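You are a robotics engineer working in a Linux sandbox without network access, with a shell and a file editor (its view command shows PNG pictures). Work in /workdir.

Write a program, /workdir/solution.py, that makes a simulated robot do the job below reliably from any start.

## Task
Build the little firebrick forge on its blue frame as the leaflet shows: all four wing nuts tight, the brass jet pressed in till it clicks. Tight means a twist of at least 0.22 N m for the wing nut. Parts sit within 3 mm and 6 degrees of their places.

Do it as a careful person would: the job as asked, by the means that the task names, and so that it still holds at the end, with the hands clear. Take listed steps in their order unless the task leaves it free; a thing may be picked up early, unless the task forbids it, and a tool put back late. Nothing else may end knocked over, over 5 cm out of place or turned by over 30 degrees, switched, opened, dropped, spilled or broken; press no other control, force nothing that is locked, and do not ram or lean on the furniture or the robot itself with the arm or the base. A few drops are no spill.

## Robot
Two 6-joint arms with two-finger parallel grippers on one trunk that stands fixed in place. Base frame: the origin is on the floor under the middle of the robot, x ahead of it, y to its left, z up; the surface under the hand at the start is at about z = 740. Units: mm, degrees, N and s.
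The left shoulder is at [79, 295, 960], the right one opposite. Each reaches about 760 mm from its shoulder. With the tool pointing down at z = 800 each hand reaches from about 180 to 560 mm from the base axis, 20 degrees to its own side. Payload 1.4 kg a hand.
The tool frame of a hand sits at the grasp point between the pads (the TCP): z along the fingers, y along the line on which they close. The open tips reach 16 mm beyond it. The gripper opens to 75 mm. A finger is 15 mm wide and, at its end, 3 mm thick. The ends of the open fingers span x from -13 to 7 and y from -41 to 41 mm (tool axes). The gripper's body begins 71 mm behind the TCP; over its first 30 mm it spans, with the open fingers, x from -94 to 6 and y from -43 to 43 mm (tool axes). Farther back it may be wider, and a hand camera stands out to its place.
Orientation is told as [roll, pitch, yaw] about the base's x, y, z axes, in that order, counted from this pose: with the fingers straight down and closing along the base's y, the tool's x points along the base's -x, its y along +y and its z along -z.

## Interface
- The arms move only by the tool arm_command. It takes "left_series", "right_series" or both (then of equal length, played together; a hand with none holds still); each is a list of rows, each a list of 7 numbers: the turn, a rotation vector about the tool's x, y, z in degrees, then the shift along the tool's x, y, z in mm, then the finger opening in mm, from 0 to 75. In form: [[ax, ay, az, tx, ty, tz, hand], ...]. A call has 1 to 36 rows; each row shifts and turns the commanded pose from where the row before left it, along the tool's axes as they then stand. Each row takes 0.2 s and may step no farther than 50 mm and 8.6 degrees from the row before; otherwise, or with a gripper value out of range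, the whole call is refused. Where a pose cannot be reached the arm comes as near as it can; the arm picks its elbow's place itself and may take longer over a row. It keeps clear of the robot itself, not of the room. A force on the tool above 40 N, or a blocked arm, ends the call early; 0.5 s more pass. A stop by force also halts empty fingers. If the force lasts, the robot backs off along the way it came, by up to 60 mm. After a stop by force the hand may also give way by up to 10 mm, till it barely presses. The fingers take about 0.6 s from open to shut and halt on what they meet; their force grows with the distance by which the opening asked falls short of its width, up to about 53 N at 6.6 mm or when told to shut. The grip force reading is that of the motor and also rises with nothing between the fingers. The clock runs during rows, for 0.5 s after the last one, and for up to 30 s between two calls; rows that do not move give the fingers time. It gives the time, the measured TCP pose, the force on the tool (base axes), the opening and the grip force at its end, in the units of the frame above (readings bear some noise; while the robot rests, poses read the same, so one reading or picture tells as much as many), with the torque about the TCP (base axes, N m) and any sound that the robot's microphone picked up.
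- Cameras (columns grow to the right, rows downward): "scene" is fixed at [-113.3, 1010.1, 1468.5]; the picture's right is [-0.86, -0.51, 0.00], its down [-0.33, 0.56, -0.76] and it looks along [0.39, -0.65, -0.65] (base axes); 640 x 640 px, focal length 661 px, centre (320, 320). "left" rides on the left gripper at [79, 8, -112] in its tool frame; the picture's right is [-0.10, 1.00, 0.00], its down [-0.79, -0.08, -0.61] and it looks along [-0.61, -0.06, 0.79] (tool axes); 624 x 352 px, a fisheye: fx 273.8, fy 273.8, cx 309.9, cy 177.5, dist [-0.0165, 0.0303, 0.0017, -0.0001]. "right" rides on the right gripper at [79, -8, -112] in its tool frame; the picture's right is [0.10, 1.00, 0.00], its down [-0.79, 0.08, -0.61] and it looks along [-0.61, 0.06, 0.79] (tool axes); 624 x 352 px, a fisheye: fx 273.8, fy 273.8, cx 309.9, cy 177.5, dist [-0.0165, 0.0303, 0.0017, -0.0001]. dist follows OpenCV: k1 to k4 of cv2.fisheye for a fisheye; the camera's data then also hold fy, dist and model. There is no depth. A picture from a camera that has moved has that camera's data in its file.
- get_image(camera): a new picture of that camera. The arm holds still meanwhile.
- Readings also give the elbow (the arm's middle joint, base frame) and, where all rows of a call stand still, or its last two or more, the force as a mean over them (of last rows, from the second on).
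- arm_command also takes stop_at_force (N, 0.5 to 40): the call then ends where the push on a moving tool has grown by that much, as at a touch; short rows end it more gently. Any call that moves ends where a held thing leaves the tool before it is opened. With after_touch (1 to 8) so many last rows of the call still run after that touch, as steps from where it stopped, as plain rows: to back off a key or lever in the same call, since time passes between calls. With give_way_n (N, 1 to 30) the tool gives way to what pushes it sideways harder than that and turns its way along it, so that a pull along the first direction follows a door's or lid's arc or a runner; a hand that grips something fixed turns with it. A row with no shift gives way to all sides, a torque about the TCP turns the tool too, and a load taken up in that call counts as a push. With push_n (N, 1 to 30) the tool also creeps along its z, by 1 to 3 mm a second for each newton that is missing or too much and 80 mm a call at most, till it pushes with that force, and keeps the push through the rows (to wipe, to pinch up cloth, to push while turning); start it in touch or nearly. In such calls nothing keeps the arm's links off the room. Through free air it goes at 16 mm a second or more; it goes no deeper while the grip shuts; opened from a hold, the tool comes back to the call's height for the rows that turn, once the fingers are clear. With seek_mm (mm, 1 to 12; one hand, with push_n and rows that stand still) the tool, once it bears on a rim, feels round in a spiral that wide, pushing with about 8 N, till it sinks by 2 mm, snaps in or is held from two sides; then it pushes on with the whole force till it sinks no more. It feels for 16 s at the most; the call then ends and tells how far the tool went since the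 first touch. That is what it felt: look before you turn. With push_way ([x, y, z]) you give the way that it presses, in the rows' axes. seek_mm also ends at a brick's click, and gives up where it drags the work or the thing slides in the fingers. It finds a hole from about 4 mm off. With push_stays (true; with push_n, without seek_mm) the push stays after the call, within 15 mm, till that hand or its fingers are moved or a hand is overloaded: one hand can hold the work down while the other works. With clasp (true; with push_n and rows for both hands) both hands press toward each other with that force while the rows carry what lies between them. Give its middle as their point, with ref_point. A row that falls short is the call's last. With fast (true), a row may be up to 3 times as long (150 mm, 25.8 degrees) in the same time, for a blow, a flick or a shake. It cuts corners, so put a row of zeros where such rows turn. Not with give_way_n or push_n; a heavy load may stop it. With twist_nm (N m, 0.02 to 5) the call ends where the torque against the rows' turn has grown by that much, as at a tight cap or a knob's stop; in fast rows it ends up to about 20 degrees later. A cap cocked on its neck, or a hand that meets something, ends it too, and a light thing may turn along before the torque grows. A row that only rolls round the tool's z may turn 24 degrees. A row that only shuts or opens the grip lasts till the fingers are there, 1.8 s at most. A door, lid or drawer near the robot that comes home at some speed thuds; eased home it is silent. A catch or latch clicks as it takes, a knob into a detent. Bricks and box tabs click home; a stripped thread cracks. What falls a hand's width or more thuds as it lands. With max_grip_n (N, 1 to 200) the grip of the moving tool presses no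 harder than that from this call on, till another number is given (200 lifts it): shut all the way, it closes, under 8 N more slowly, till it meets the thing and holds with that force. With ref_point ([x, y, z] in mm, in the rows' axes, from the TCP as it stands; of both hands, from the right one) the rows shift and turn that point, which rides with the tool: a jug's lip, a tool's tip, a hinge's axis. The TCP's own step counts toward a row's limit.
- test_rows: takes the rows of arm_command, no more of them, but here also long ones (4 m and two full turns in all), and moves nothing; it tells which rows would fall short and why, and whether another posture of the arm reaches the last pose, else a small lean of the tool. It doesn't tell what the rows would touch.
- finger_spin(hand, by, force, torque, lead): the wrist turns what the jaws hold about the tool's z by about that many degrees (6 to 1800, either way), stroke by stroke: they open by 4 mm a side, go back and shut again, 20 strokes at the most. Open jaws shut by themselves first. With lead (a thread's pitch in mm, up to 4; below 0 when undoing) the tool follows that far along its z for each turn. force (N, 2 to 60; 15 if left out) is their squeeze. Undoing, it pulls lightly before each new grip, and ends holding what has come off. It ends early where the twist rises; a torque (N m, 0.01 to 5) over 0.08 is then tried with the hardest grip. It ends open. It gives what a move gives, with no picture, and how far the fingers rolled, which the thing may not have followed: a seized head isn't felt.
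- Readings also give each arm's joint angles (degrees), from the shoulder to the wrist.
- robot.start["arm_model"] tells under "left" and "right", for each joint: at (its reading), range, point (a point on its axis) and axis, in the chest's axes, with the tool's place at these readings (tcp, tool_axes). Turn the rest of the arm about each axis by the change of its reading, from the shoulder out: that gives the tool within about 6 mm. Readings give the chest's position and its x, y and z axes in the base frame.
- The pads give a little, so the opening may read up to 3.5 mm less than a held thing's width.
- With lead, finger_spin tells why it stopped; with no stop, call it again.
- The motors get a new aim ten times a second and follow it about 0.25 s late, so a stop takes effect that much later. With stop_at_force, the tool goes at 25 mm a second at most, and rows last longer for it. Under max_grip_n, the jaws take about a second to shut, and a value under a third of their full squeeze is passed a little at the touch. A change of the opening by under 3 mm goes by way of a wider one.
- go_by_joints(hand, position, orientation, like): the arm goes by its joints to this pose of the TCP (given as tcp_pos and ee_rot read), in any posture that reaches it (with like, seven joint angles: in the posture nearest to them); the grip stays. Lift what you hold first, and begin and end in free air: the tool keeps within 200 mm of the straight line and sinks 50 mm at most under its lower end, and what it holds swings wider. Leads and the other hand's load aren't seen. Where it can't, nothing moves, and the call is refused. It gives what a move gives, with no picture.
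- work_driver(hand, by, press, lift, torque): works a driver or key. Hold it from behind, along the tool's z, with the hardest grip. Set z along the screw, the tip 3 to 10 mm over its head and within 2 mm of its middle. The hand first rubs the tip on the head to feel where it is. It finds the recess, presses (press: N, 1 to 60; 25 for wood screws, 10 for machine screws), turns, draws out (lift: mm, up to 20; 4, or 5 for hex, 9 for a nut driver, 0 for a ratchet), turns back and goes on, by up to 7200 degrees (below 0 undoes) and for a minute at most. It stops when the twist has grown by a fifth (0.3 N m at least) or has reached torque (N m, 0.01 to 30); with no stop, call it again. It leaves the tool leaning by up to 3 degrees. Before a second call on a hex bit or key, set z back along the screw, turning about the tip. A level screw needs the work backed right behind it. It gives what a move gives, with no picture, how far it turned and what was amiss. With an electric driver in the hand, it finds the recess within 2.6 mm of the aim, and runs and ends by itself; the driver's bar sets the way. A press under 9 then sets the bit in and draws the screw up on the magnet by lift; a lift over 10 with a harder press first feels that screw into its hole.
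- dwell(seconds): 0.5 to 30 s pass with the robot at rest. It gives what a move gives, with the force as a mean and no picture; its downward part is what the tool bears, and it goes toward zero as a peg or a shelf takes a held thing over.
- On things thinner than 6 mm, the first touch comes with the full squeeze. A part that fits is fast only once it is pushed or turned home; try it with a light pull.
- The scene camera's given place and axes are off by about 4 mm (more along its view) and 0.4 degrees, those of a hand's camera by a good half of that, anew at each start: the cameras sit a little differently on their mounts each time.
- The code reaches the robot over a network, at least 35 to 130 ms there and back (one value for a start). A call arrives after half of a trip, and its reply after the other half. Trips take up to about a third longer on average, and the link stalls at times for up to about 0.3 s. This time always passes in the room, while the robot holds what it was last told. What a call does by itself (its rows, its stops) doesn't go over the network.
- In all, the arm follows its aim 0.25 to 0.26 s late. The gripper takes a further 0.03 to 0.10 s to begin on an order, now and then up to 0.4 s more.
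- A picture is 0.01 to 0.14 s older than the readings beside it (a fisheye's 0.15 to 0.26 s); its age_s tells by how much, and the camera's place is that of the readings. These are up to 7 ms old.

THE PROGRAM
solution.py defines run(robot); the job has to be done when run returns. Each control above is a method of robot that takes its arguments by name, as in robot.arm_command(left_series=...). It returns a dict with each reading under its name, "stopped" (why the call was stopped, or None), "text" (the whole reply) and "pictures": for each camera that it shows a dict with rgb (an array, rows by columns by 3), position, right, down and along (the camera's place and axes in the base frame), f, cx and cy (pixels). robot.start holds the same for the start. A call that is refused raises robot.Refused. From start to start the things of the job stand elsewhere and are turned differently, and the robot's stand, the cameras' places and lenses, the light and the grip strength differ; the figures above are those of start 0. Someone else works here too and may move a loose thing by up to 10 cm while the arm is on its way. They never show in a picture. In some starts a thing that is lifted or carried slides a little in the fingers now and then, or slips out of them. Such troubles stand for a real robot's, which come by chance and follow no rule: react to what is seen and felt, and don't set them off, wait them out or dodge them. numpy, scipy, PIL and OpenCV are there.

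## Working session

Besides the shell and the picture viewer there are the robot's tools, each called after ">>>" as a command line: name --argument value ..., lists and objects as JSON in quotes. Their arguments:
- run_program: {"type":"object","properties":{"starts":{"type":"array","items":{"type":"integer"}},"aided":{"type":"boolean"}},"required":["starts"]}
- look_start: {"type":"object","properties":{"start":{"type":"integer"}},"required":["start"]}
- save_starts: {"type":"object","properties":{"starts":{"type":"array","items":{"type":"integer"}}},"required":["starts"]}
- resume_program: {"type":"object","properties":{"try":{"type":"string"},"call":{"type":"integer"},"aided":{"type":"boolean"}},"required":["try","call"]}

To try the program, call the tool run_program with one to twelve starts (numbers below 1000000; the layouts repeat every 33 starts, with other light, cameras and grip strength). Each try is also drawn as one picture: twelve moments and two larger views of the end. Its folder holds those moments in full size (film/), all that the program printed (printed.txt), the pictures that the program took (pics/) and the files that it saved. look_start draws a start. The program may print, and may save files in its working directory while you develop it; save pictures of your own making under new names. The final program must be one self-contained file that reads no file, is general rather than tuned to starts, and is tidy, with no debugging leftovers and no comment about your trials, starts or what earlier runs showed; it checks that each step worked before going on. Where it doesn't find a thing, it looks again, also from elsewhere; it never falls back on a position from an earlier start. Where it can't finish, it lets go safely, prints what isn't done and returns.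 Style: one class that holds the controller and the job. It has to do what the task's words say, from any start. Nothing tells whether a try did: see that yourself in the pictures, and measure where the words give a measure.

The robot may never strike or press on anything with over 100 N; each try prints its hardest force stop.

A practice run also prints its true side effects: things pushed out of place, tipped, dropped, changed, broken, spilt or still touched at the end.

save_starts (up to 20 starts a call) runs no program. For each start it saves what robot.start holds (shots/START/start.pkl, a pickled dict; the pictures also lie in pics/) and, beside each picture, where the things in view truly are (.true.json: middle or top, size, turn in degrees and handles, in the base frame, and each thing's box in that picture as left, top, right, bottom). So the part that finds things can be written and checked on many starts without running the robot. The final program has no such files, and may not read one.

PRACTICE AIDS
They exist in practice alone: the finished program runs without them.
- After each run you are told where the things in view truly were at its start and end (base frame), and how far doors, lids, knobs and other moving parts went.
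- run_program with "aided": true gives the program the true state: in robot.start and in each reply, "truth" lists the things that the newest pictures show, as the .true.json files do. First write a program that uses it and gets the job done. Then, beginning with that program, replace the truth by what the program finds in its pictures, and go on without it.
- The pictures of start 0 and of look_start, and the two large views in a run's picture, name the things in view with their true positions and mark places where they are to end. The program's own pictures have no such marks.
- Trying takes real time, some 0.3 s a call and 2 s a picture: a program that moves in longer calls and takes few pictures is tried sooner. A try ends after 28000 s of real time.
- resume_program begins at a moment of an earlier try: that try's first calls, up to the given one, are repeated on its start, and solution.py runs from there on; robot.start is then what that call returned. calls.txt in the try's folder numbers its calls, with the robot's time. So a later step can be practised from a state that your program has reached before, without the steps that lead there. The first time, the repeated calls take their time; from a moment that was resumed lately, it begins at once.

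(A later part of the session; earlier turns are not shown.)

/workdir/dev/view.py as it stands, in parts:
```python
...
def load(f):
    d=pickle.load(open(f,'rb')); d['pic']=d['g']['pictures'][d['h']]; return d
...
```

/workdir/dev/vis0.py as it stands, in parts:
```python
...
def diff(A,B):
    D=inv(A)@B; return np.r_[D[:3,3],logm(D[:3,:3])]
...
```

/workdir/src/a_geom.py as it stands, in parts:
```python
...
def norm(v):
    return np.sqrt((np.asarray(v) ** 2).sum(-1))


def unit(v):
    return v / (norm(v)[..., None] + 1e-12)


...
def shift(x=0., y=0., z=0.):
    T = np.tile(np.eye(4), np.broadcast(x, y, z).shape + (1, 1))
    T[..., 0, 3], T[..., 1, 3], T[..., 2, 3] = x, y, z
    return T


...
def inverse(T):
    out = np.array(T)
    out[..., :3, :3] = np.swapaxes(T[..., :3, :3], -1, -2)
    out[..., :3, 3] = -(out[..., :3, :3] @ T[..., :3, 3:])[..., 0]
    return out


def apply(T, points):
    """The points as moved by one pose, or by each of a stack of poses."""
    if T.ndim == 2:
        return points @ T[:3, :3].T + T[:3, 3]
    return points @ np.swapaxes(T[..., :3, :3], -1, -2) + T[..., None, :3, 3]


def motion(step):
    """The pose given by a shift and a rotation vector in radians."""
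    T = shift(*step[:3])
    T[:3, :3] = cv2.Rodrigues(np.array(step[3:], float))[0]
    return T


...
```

View /workdir/tmp/m.png

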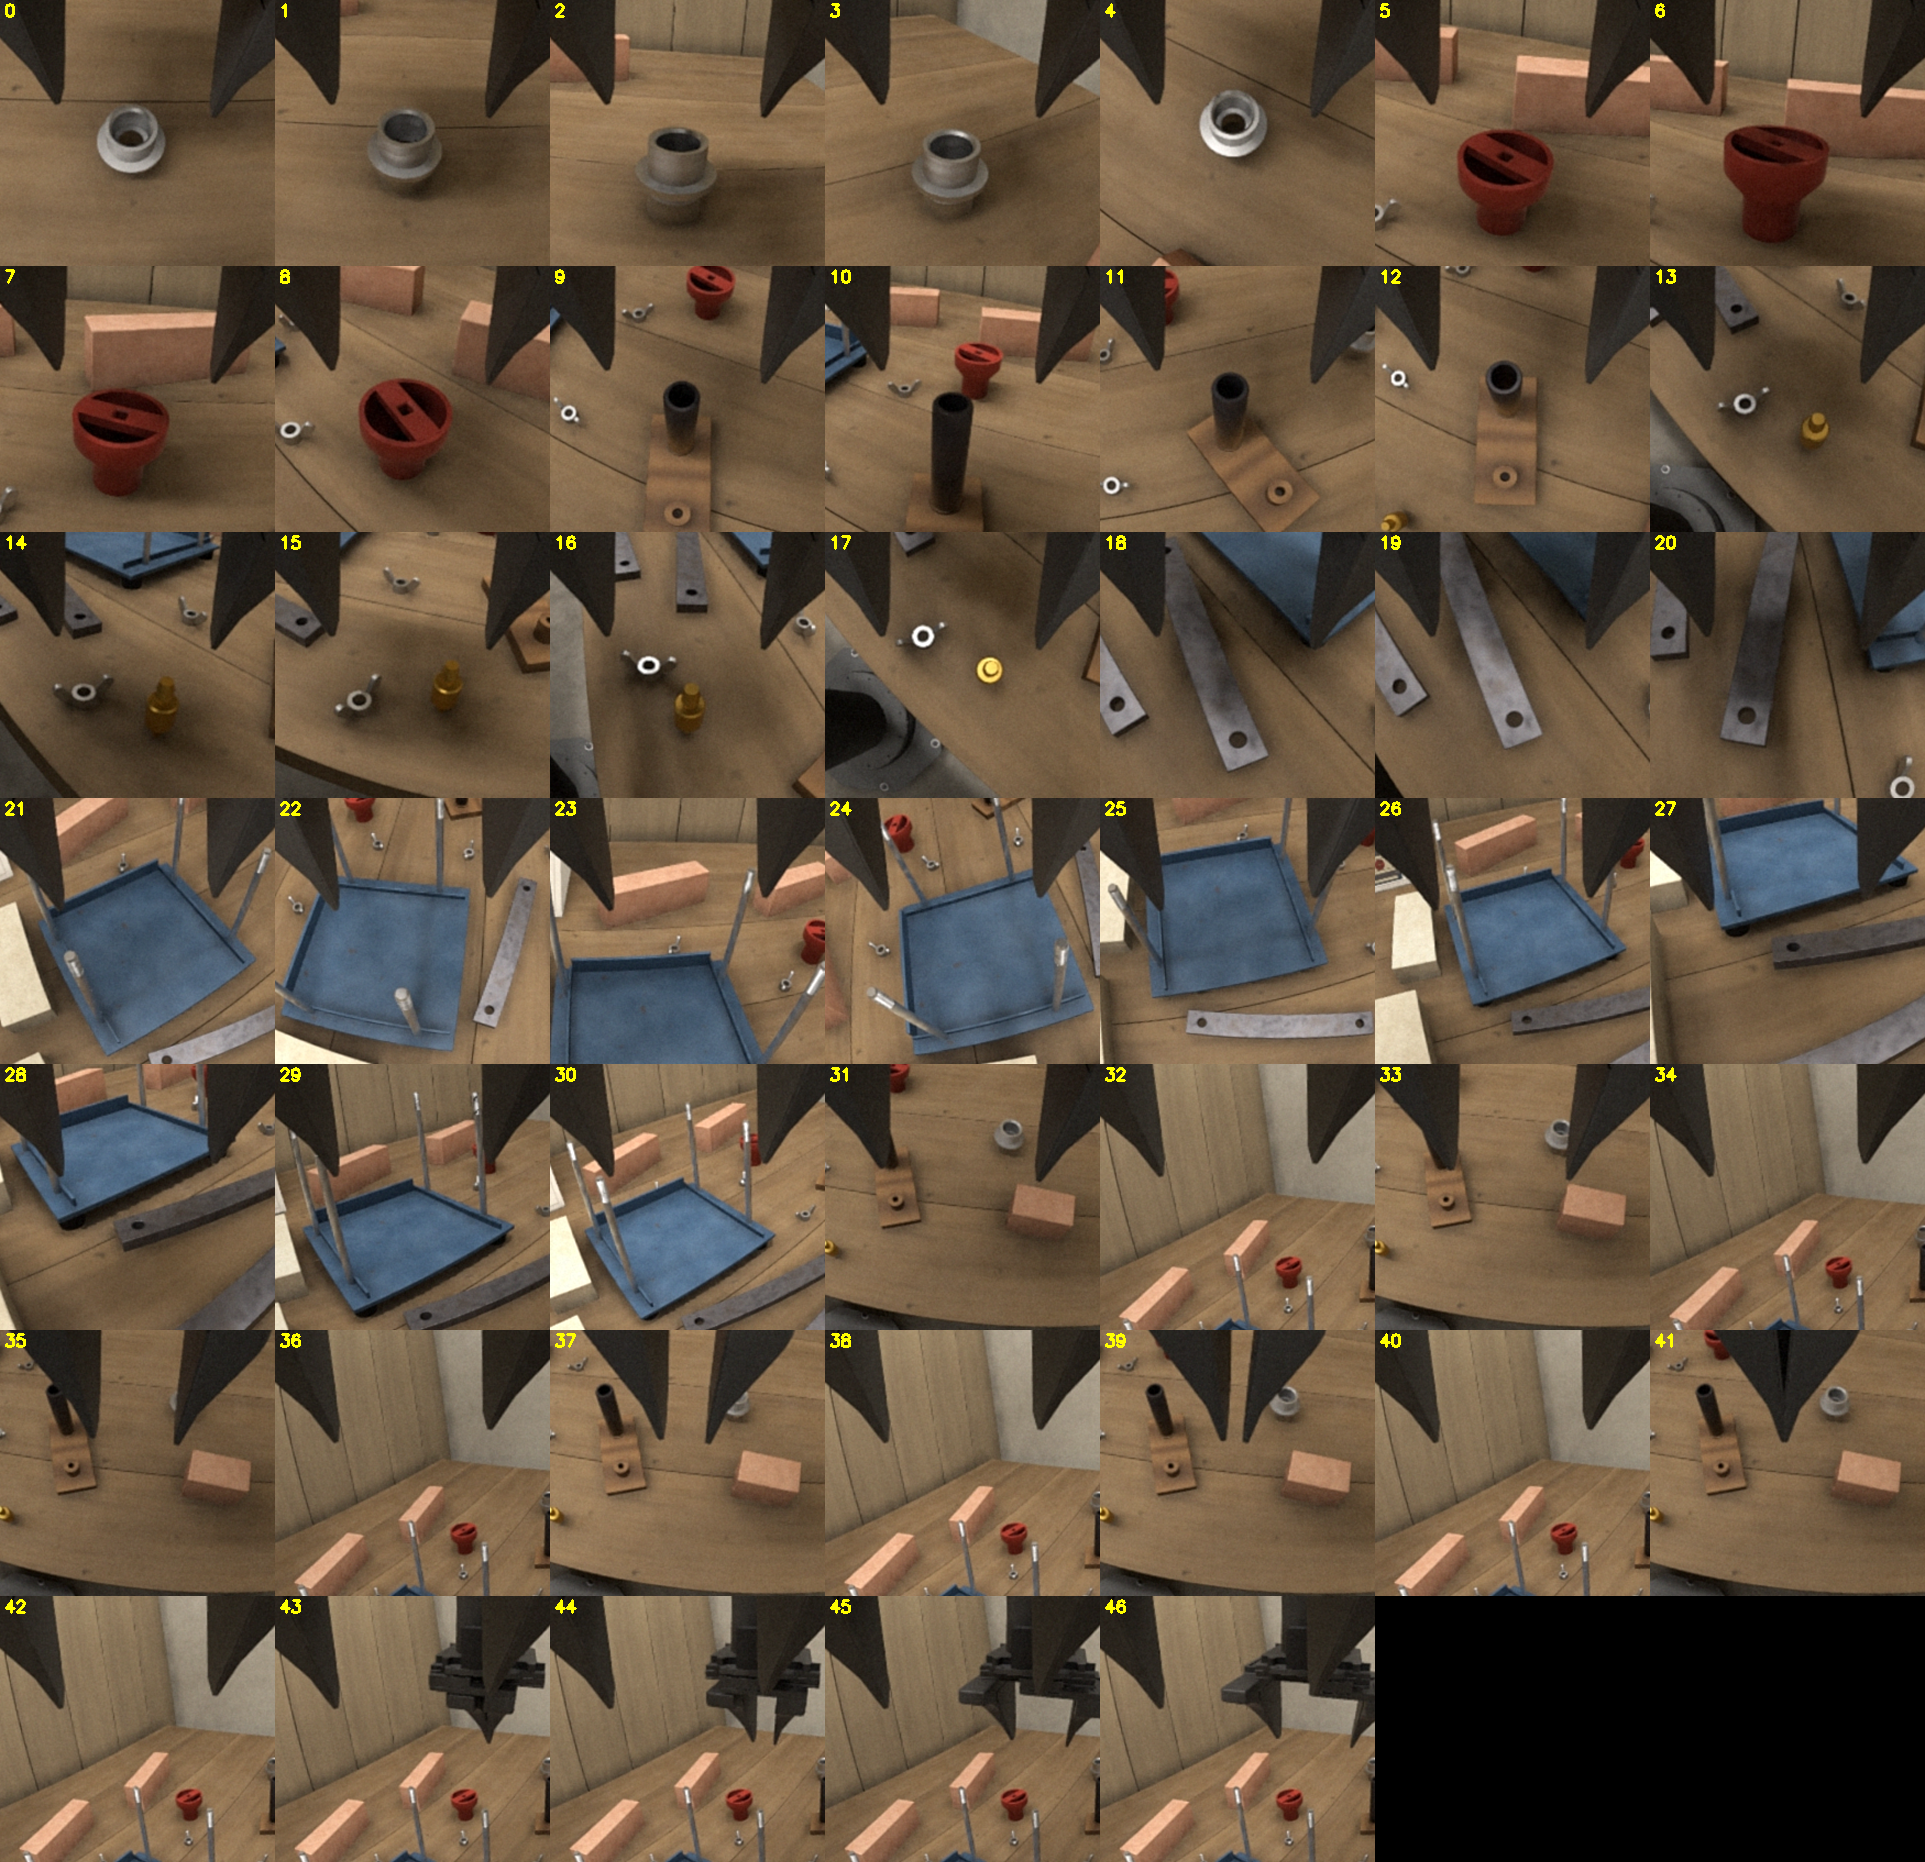

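```bash
cd /workdir; cat > src/b_shapes.py <<'E'


# ---------------------------------------------------------------- shapes
# A solid is a row: round or not, z from, z to, then middle x, y and half sizes x, y at both ends.

def block(x, y, z, top=None):
    """A box over the ranges x, y and z; top gives other x and y ranges for its end at z[1]."""
    ends = [[(a[0] + a[1]) / 2, (b[0] + b[1]) / 2, abs(a[1] - a[0]) / 2, abs(b[1] - b[0]) / 2]
            for a, b in ((x, y), top or (x, y))]
    return [[0, *z, *ends[0], *ends[1]]]


def cuboid(length, width, height):
    return block((-length / 2, length / 2), (-width / 2, width / 2), (0, height))


def lathe(*profile, x=0., y=0.):
    """A turned body; the profile lists (radius, z)."""
    return [[1, z0, z1, x, y, r0, r0, x, y, r1, r1]
            for (r0, z0), (r1, z1) in zip(profile, profile[1:]) if z1 > z0]


def circle(radius, z, x=0., y=0.):
    a = np.linspace(0, 2 * np.pi, 41)
    return np.c_[x + radius * np.cos(a), y + radius * np.sin(a), np.full(len(a), z)]


def creases(solid):
    """The sharp edges of a solid, as lines through points."""
    ends = ((solid[1], *solid[3:7]), (solid[2], *solid[7:11]))
    if solid[0]:
        return [circle(r, z, x, y) for z, x, y, r, _ in ends]
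    corners = ((1, 1), (-1, 1), (-1, -1), (1, -1), (1, 1))
    rims = [np.array([(x + i * a, y + j * b, z) for i, j in corners]) for z, x, y, a, b in ends]
    return rims + [np.array(pair) for pair in zip(rims[0][:4], rims[1][:4])]


def beads(path, spacing):
    """Evenly spread points on a line, each with the piece of line that it stands for."""
    out = []
    for a, b in zip(path[:-1], path[1:]):
        n = max(int(norm(b - a) / spacing), 1)
        out.append(np.c_[a + (np.arange(n)[:, None] + .5) / n * (b - a),
                         np.tile((b - a) / n, (n, 1))])
    return np.vstack(out)


def shape(*pieces, marks=(), outline=None, spacing=1.):
    """Pieces are (colour, solids); marks are further edges; outline replaces the solids' edges."""
    solids = np.array([solid for _, part in pieces for solid in part], float)
    colours = np.array([list(COLOURS).index(colour) for colour, part in pieces for _ in part])
    paths = [(colours[0], np.array(path, float)) for path in (outline or marks)]
    if not outline:
        paths += [(c, path) for c, solid in zip(colours, solids) for path in creases(solid)]
    paths = {path.tobytes(): (c, beads(path, spacing)) for c, path in paths}.values()
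    edges = np.vstack([np.c_[found, np.full(len(found), c)] for c, found in paths])
    corners = [np.vstack(creases(solid)) for solid in solids]
    middles = np.array([(c.min(0) + c.max(0)) / 2 for c in corners])
    low, high = np.vstack(corners).min(0), np.vstack(corners).max(0)
    return Record(solids=solids, colours=colours, edges=edges, middles=middles, low=low, high=high,
                  radii=np.array([norm(c - m).max() for c, m in zip(corners, middles)]),
                  centre=(low + high) / 2, radius=norm(high - low) / 2,
                  hull=thinned(np.vstack([beads(path, spacing)[:, :3] for solid in solids
                                          for path in creases(solid)]), 6 * spacing))


def thinned(points, spacing):
    """Some of the points, the outermost first, so that none is farther than spacing from them."""
    gap = norm(points - points.mean(0)) + 1e4
    chosen = []
    while gap.max() > spacing:
        chosen.append(points[gap.argmax()])
        gap = np.minimum(gap, norm(points - chosen[-1]))
    return np.array(chosen)


def section(solids, z):
    """Middle and half sizes of the solids at the heights z."""
    part = np.clip((z - solids[..., 1]) / (solids[..., 2] - solids[..., 1]), 0, 1)[..., None]
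    cut = solids[..., 3:7] + part * (solids[..., 7:] - solids[..., 3:7])
    return cut[..., :2], cut[..., 2:]


def distance(solids, points):
    """Distance of the points from the nearest of the solids, below zero inside."""
    nearest = np.inf
    for solid in solids:
        middle, half = section(solid, points[..., 2])
        off = np.abs(points[..., :2] - middle)
        if solid[0]:
            side = norm(off) - half[..., 0]
        else:
            side = norm(np.maximum(off - half, 0)) + np.minimum((off - half).max(-1), 0)
        end = np.maximum(solid[1] - points[..., 2], points[..., 2] - solid[2])
        nearest = np.minimum(nearest, np.hypot(np.maximum(side, 0), np.maximum(end, 0))
                             + np.minimum(np.maximum(side, end), 0))
    return nearest


def pierces(solids, a, b, grow):
    """Whether each stretch from a to b runs through its solid, grown by that much."""
    rise = b[:, 2] - a[:, 2] + 1e-9
    cuts = np.sort([(solids[:, 1] - grow - a[:, 2]) / rise,
                    (solids[:, 2] + grow - a[:, 2]) / rise], 0).clip(0, 1)
    ends = a + cuts[..., None] * (b - a)
    middle, half = section(solids, ends[..., 2])
    off, half = ends[..., :2] - middle, half + grow[:, None]
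    over = np.concatenate([off - half, -off - half], -1)
    crossing = over[0] / (over[0] - over[1] + 1e-9)
    in_box = (~(over > 0).all(0).any(1) & (np.where(over[0] > 0, crossing, 0).max(1)
                                           < np.where(over[1] > 0, crossing, 1).min(1)))
    way, widening = off[1] - off[0], half[1, :, 0] - half[0, :, 0]
    square = (way ** 2).sum(1) - widening ** 2
    slope = (way * off[0]).sum(1) - widening * half[0, :, 0]
    part = np.where(square > 1e-9, -slope / np.maximum(square, 1e-9), square + 2 * slope < 0)
    part = part.clip(0, 1)
    in_cone = norm(off[0] + part[:, None] * way) < half[0, :, 0] + part * widening
    return (cuts[0] < cuts[1]) & np.where(solids[:, 0] > 0, in_cone, in_box)


def hidden(points, bodies):
    """Which points lie behind any of the bodies (shape, pose, growth), seen from the origin."""
    out = np.zeros(len(points), bool)
    counts = [len(form.solids) for form, _, _ in bodies]
    poses = np.repeat([T for _, T, _ in bodies], counts, 0)
    grow = np.repeat([g for _, _, g in bodies], counts)
    solids, middles, radii = (np.concatenate([getattr(form, name) for form, _, _ in bodies])
                              for name in ('solids', 'middles', 'radii'))
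    middles = apply(poses, middles[:, None])[:, 0]
    along = (unit(points) @ middles.T).clip(0, None)
    ray, k = np.nonzero(((middles ** 2).sum(1) - along ** 2 < (radii + 2 * np.abs(grow)) ** 2)
                        & (along - radii < norm(points)[:, None]))
    back = inverse(poses)[k]
    ends = apply(back, points[ray, None])[:, 0]
    out[ray[pierces(solids[k], back[:, :3, 3], ends, grow[k])]] = True
    return out


def contours(form, eye):
    """The edges of a shape, with the outlines of its round solids as seen from the eye."""
    found = [form.edges]
    for (is_round, z0, z1, x, y, r0, *_, r1), colour in zip(form.solids, form.colours):
        if not is_round:
            continue
        cosine = (r0 + (r1 - r0) * (eye[2] - z0) / (z1 - z0)) / (norm(eye[:2] - (x, y)) + 1e-9)
        for side in (1, -1) if abs(cosine) < 1 else ():
            a = np.arctan2(eye[1] - y, eye[0] - x) + side * np.arccos(cosine)
            ends = [(x + r * np.cos(a), y + r * np.sin(a), z) for r, z in ((r0, z0), (r1, z1))]
            points = beads(np.array(ends), 1.)
            found.append(np.c_[points, np.full(len(points), colour)])
    return np.vstack(found)
E
cat > src/c_parts.py <<'E'


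# ---------------------------------------------------------------- the parts

COLOURS = dict.fromkeys('wood pale orange blue grey red brass black teak'.split())
TABLE_Z = 740.
PLATE_TOP, STUD_TOP = 20., 164.
STUDS = [(x, y) for y in (55., -55.) for x in (82., -82.)]

SHAPES = {
    'frame': shape(('blue', block((-95, 95), (-90, 90), (16, PLATE_TOP))
                    + block((76, 79), (-85, 85), (PLATE_TOP, 27))
                    + block((-79, -76), (-85, 85), (PLATE_TOP, 27))
                    + block((-77, 77), (84.2, 87), (PLATE_TOP, 39))),
                   ('grey', [lathe((4, PLATE_TOP), (4, STUD_TOP), x=x, y=y)[0] for x, y in STUDS]),
                   spacing=2.),
    'flat': shape(('pale', cuboid(150, 55, 32)), spacing=1.5),
    'bored': shape(('pale', cuboid(150, 55, 32)), marks=[circle(15.6, 32)], spacing=1.5),
    'long': shape(('orange', cuboid(165, 38, 57)), spacing=1.5),
    'short': shape(('orange', cuboid(70, 38, 56)), spacing=1.5),
    'bar': shape(('grey', cuboid(194, 25, 10)), marks=[circle(5, 10, 82), circle(5, 10, -82)],
                 spacing=1.5),
    'nut': shape(('grey', lathe((7, 0), (7, 9))
                  + block((6, 10), (-1.6, 1.6), (3, 15), top=((13, 19), (-1.6, 1.6)))
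                  + block((-10, -6), (-1.6, 1.6), (3, 15), top=((-19, -13), (-1.6, 1.6)))),
                 marks=[circle(4, 9)], spacing=.7),
    'nozzle': shape(('grey', lathe((15, 0), (15, 25), (20, 25), (20, 28.4), (14, 28.4), (14, 46))),
                    marks=[circle(11.1, 46)]),
    'pipe': shape(('black', lathe((10.5, 0), (10.5, 85))), marks=[circle(7.5, 85)]),
    'bell': shape(('red', lathe((15, 0), (15, 20), (24.5, 35), (24.5, 50))),
                  marks=[circle(22, 50)]),
    'jet': shape(('brass', lathe((3, 0), (3, 13.5), (7.3, 13.5), (7.3, 29), (3.7, 29), (3.7, 44))),
                 spacing=.7),
    'rest': shape(('teak', block((-80, 25), (-25, 25), (0, 12)))),
    'leaflet': shape(('pale', block((0, 230), (-213, 213), (0, 235), top=((228, 230), (-213, 213)))),
                     outline=[[(0, -213, 0), (228, -213, 235), (228, 213, 235), (0, 213, 0),
                               (0, -213, 0)]], spacing=4.),
}

# Sections of a finger in the tool's axes: z, far x, near x, thickness.
FINGER = np.array([(-64, -94, 9, 26), (-53, -94, 8.8, 26), (-40, -60, 8.2, 19),
                   (-20, -38, 7.4, 10), (15.5, -4, 6, 2.7)])


def finger(side):
    solids = [block(a[1:3], (0, side * a[3]), (a[0], b[0]), top=(b[1:3], (0, side * b[3])))[0]
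              for a, b in zip(FINGER, FINGER[1:])]
    z, far, near, thickness = FINGER[2:].T
    return shape(('black', solids), outline=[np.c_[far, 0 * z, z], np.c_[near, side * thickness, z],
                                             [(near[-1], 0, z[-1]),
                                              (near[-1], side * thickness[-1], z[-1])]])


FINGERS = {side: finger(side) for side in (1, -1)}
PALM = shape(('black', block((-96, 12), (-45, 45), (-90, -62)) + lathe((30, -200), (30, -90), x=-44)),
             spacing=3.)
CAMERA_ARM = shape(('black', block((-16, 72), (-12, 12), (-127, -117))
                    + block((68, 102), (-22, 22), (-136, -104))), spacing=3.)
ARM_LINKS = [shape(('black', solids), spacing=10.) for solids in (
    lathe((45, -90), (45, 300)),
    block((-45, 280), (-40, 40), (-35, 100)),
    block((-35, 95), (-40, 40), (-110, 35)))]
CAMERA = {'left': motion([79.4, 7.6, -111.7, *np.radians([-28.44, -31.38, 91.78])]),
          'right': motion([79.2, -7.6, -110.9, *np.radians([-30.56, -27.72, 81.11])])}
E
cat > src/d_pictures.py <<'E'


# ---------------------------------------------------------------- pictures

LINEAR_LIGHT = ((np.arange(256) / 255) ** 2.2).astype(np.float32)


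def make_lens(picture):
    angles = np.linspace(0, 1.6, 800)
    bent = angles * np.polyval([*picture['dist'][::-1], 1], angles ** 2)
    return Record(focal=np.array([picture['f'], picture['fy']]), angles=angles, bent=bent,
                  centre=np.array([picture['cx'], picture['cy']]),
                  size=np.array(picture['rgb'].shape[1::-1]))


def project(lens, points):
    off_axis = np.hypot(points[..., 0], points[..., 1]) + 1e-9
    bent = np.interp(np.arctan2(off_axis, points[..., 2]), lens.angles, lens.bent)
    return points[..., :2] * (bent / off_axis)[..., None] * lens.focal + lens.centre


def rays(lens, pixels):
    flat = (pixels - lens.centre) / lens.focal
    angle = np.interp(norm(flat), lens.bent, lens.angles)[..., None]
    return np.concatenate([unit(flat) * np.sin(angle), np.cos(angle)], -1)


def in_picture(lens, pixels):
    off = pixels - (lens.size - 1) / 2
    return (np.abs(off) < lens.size / 2 - 4).all(-1) & (norm(off) < lens.size[0] / 2 - 8)


def sample(image, pixels, method=cv2.INTER_LINEAR):
    return cv2.remap(image, pixels.astype(np.float32), None, method,
                     borderMode=cv2.BORDER_REPLICATE)


def visible_edges(lens, form, M, others):
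    """Points on those edges that show of a shape whose pose in the camera's axes is M."""
    edges = contours(form, inverse(M)[:3, 3])
    pixels = project(lens, apply(M, edges[:, :3]))
    along = project(lens, apply(M, edges[:, :3] + edges[:, 3:6])) - pixels
    length = norm(along) * in_picture(lens, pixels)
    keep = np.flatnonzero(np.diff(np.cumsum(length) // max(1.5, length.sum() / 450), prepend=0))
    keep = keep[~hidden(apply(M, edges[keep, :3]), [(form, M, -.1)] + others)]
    edges, pixels, along = edges[keep], pixels[keep], unit(along[keep])
    across = np.c_[-along[:, 1], along[:, 0]]
    beside = np.abs(across @ pixels.T - (across * pixels).sum(1)[:, None])
    ahead = np.abs(along @ pixels.T - (along * pixels).sum(1)[:, None])
    crowded = ((beside > .6) & (beside < 2.2) & (ahead < max(1., length.sum() / 800))
               & (np.abs(along @ along.T) > .9)).any(1)
    sides = 3000 * rays(lens, np.vstack([pixels + 1.2 * across, pixels - 1.2 * across]))
    covered = hidden(sides, [(form, M, 0.)]).reshape(2, -1).astype(int)
    points = apply(M, edges[:, :3])
    gain = np.stack([((project(lens, points + .01 * axis) - pixels) * across).sum(1) / .01
                     for axis in M[:3, :3].T], 1)
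    return Record(pixels=pixels, across=across, inward=covered[0] - covered[1], crowded=crowded,
                  colours=edges[:, 6].astype(int), gain=np.c_[gain, np.cross(edges[:, :3], gain)])


def edge_candidates(view, edges, reach):
    """Steps in the picture across each edge point: how far off they lie and how well they suit."""
    steps = np.arange(-reach - 2., reach + 2.1, .5)
    pixels = edges.pixels[:, None] + steps[:, None] * edges.across[:, None]
    along = edges.across[:, None, ::-1] * (1, -1)
    light = cv2.LUT(view.rgb, LINEAR_LIGHT)
    profile = sum(sample(light, pixels + k * along, cv2.INTER_CUBIC) for k in (-1, 0, 1)) / 3
    slope = norm(profile[:, 2:] - profile[:, :-2])[:, 2:-2]
    before, here, after = slope[:, :-2], slope[:, 1:-1], slope[:, 2:]
    offsets = steps[4:-4] + .25 * (before - after) / np.minimum(before - 2 * here + after, -1e-9)
    contrast = here / (norm(profile[:, 4:-4]) + .02)
    worth = ((here > before) & (here >= after)) * np.clip((contrast - .04) / .16, 0, 1)
    own = colour_chance(view, edges.colours[:, None], pixels)
    ahead, behind = own[:, 8:], own[:, :-8]
    inward = edges.inward[:, None]
    inside, outside = np.where(inward > 0, ahead, behind), np.where(inward > 0, behind, ahead)
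    worth *= .2 + .8 * np.where(inward == 0, .5 * np.maximum(ahead, behind),
                                inside * (1 - .6 * outside))
    best = np.argsort(-worth, 1)[:, :min(2 + reach // 3, 6)]
    return np.take_along_axis(offsets, best, 1), np.take_along_axis(worth, best, 1)


def fit_edges(view, form, M, prior, others):
    """Fits a shape to the picture, starting from the pose M with the covariance prior.

    Gives the small motion found, the information that the picture holds about it, and the share
    of the edges that were met; or None if too little of the shape is in view.
    """
    step, stiffness = np.zeros(6), np.linalg.inv(prior)
    for attempt in range(4):
        edges = visible_edges(view.lens, form, M @ motion(step), others)
        if len(edges.pixels) < 14:
            return None
        gain = edges.gain
        trust = np.where(edges.crowded, .3, 1) / (1 + len(gain) / 30)
        spread = .5 if attempt else np.percentile(((gain @ prior) * gain).sum(1), 80) ** .5
        offsets, worth = edge_candidates(view, edges, int(min(3 * spread + 2, 30)))
        starts = np.random.default_rng(0).normal(size=(int(min(3 * spread ** 2, 60)), 6))
        tries = step + np.vstack([np.zeros(6), starts @ np.linalg.cholesky(prior).T])
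        for width in np.geomspace(np.clip(.6 * spread, .9, 4), .6, 8 if spread > 1 else 4):
            misses = offsets - ((tries - step) @ gain.T)[..., None]
            chance = worth * np.exp(-.5 * (misses / width) ** 2)
            total = chance.sum(2)
            weight = trust * total / (total + .08) / (.6 * width) ** 2
            wanted = (chance * offsets).sum(2) / (total + 1e-9) + gain @ step
            scores = (2 * np.log1p(total / .08) @ trust
                      - .5 * ((tries @ stiffness) * tries).sum(1))
            information = (gain.T * weight[:, None]) @ gain
            pull = (weight * wanted) @ gain
            tries = np.linalg.solve(information + stiffness, pull[..., None])[..., 0]
        best = scores.argmax()
        moved = np.abs(gain @ (tries[best] - step)).max()
        step = tries[best]
        if moved < 1.:
            break
    met = np.average(total[best] / (total[best] + .08),
                     weights=trust * np.where(edges.inward, 1, .3))
    return Record(step=step, information=information[best], pull=pull[best], met=met,
                  count=len(gain), surprise=step @ stiffness @ step)
E
cat > tmp/col.py <<'E'
import pickle,numpy as np,cv2,sys
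for f in 'a_geom b_shapes c_parts d_pictures'.split(): exec(open(f'/workdir/src/{f}.py').read())
np.set_printoptions(precision=2,suppress=True,linewidth=200)
def campose(p):
    T=shift(*p['position']); T[:3,:3]=np.array([p['right'],p['down'],p['along']]).T; return T
for s in (0,1,4,21):
    L=pickle.load(open(f'/workdir/runs/011_start{s}/survey.pkl','rb'))
    for h in HANDS:
        o=[]
        for d in L:
            p=d['pics'][h]; lens=make_lens(p); C=campose(p)
            u=np.mgrid[6:620:8,6:350:8].reshape(2,-1).T; u=u[in_picture(lens,u)]; r=rays(lens,u); w=r@C[:3,:3].T
            t=(740-C[2,3])/np.minimum(w[:,2],-1e-3); W=C[:3,3]+w*t[:,None]
            M=inverse(CAMERA[h])
            ok=(W[:,0]>300)&(W[:,0]<850)&(abs(W[:,1]-60)<520)&~hidden(r*t[:,None],[(PALM,M,3)]+[(FINGERS[k],M@shift(y=37.5*k),3) for k in FINGERS])
            c=np.log(cv2.blur(p['rgb'],(3,3))[u[ok,1],u[ok,0]]+6.); wm=c[:,0]-c[:,2]; m=np.median(c[wm>np.percentile(wm,60)],0)
            o.append([m[1],m[0]-m[1],m[2]-m[1]])
        print(s,h); print(np.array(o).T)
E
python3 tmp/col.py
```

```text
0 left
[[ 4.55  4.7   4.55  4.56  4.58  4.69  4.62  4.61  4.62  4.63]
 [ 0.22  0.2   0.22  0.2   0.2   0.22  0.19  0.2   0.2   0.21]
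 [-0.35 -0.32 -0.35 -0.33 -0.34 -0.33 -0.31 -0.3  -0.32 -0.32]]
0 right
[[ 4.64  4.61  4.57  4.55  4.57  4.65  4.72  4.61  4.56  4.63]
 [ 0.2   0.21  0.2   0.2   0.2   0.2   0.2   0.21  0.21  0.2 ]
 [-0.34 -0.35 -0.34 -0.33 -0.33 -0.35 -0.34 -0.34 -0.34 -0.34]]
1 left
[[ 4.73  4.76  4.73  4.62  4.58  4.7   4.74  4.64  4.69  4.81]
 [ 0.14  0.14  0.14  0.14  0.15  0.14  0.13  0.14  0.14  0.14]
 [-0.23 -0.24 -0.23 -0.23 -0.22 -0.23 -0.22 -0.24 -0.24 -0.25]]
1 right
[[ 4.56  4.6   4.49  4.55  4.51  4.47  4.48  4.49  4.55  4.55]
 [ 0.15  0.14  0.13  0.16  0.19  0.16  0.15  0.15  0.15  0.14]
 [-0.23 -0.25 -0.24 -0.25 -0.25 -0.23 -0.26 -0.24 -0.26 -0.24]]
4 left
[[ 4.7   4.8   4.78  4.87  4.74  4.69  4.81  4.7   4.79  4.75]
 [ 0.23  0.21  0.22  0.21  0.23  0.22  0.21  0.2   0.21  0.21]
 [-0.37 -0.37 -0.37 -0.37 -0.37 -0.37 -0.36 -0.37 -0.37 -0.37]]
4 right
[[ 4.26  4.45  4.33  4.33  4.44  4.43  4.43  4.28  4.37  4.47]
 [ 0.28  0.28  0.27  0.34  0.26  0.27  0.28  0.29  0.27  0.27]
 [-0.41 -0.43 -0.42 -0.4  -0.41 -0.41 -0.42 -0.43 -0.42 -0.41]]
21 left
[[ 4.74  4.88  4.76  4.8   4.91  4.87  4.79  4.78  4.91  4.8 ]
 [ 0.24  0.23  0.24  0.23  0.22  0.23  0.23  0.24  0.22  0.23]
 [-0.35 -0.36 -0.37 -0.36 -0.37 -0.36 -0.34 -0.36 -0.36 -0.36]]
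21 right
[[ 4.87  4.93  4.94  4.92  4.98  4.85  4.88  4.91  4.84  4.87]
 [ 0.19  0.19  0.19  0.17  0.18  0.2   0.17  0.18  0.2   0.19]
 [-0.33 -0.34 -0.34 -0.34 -0.34 -0.34 -0.34 -0.35 -0.34 -0.33]]
```

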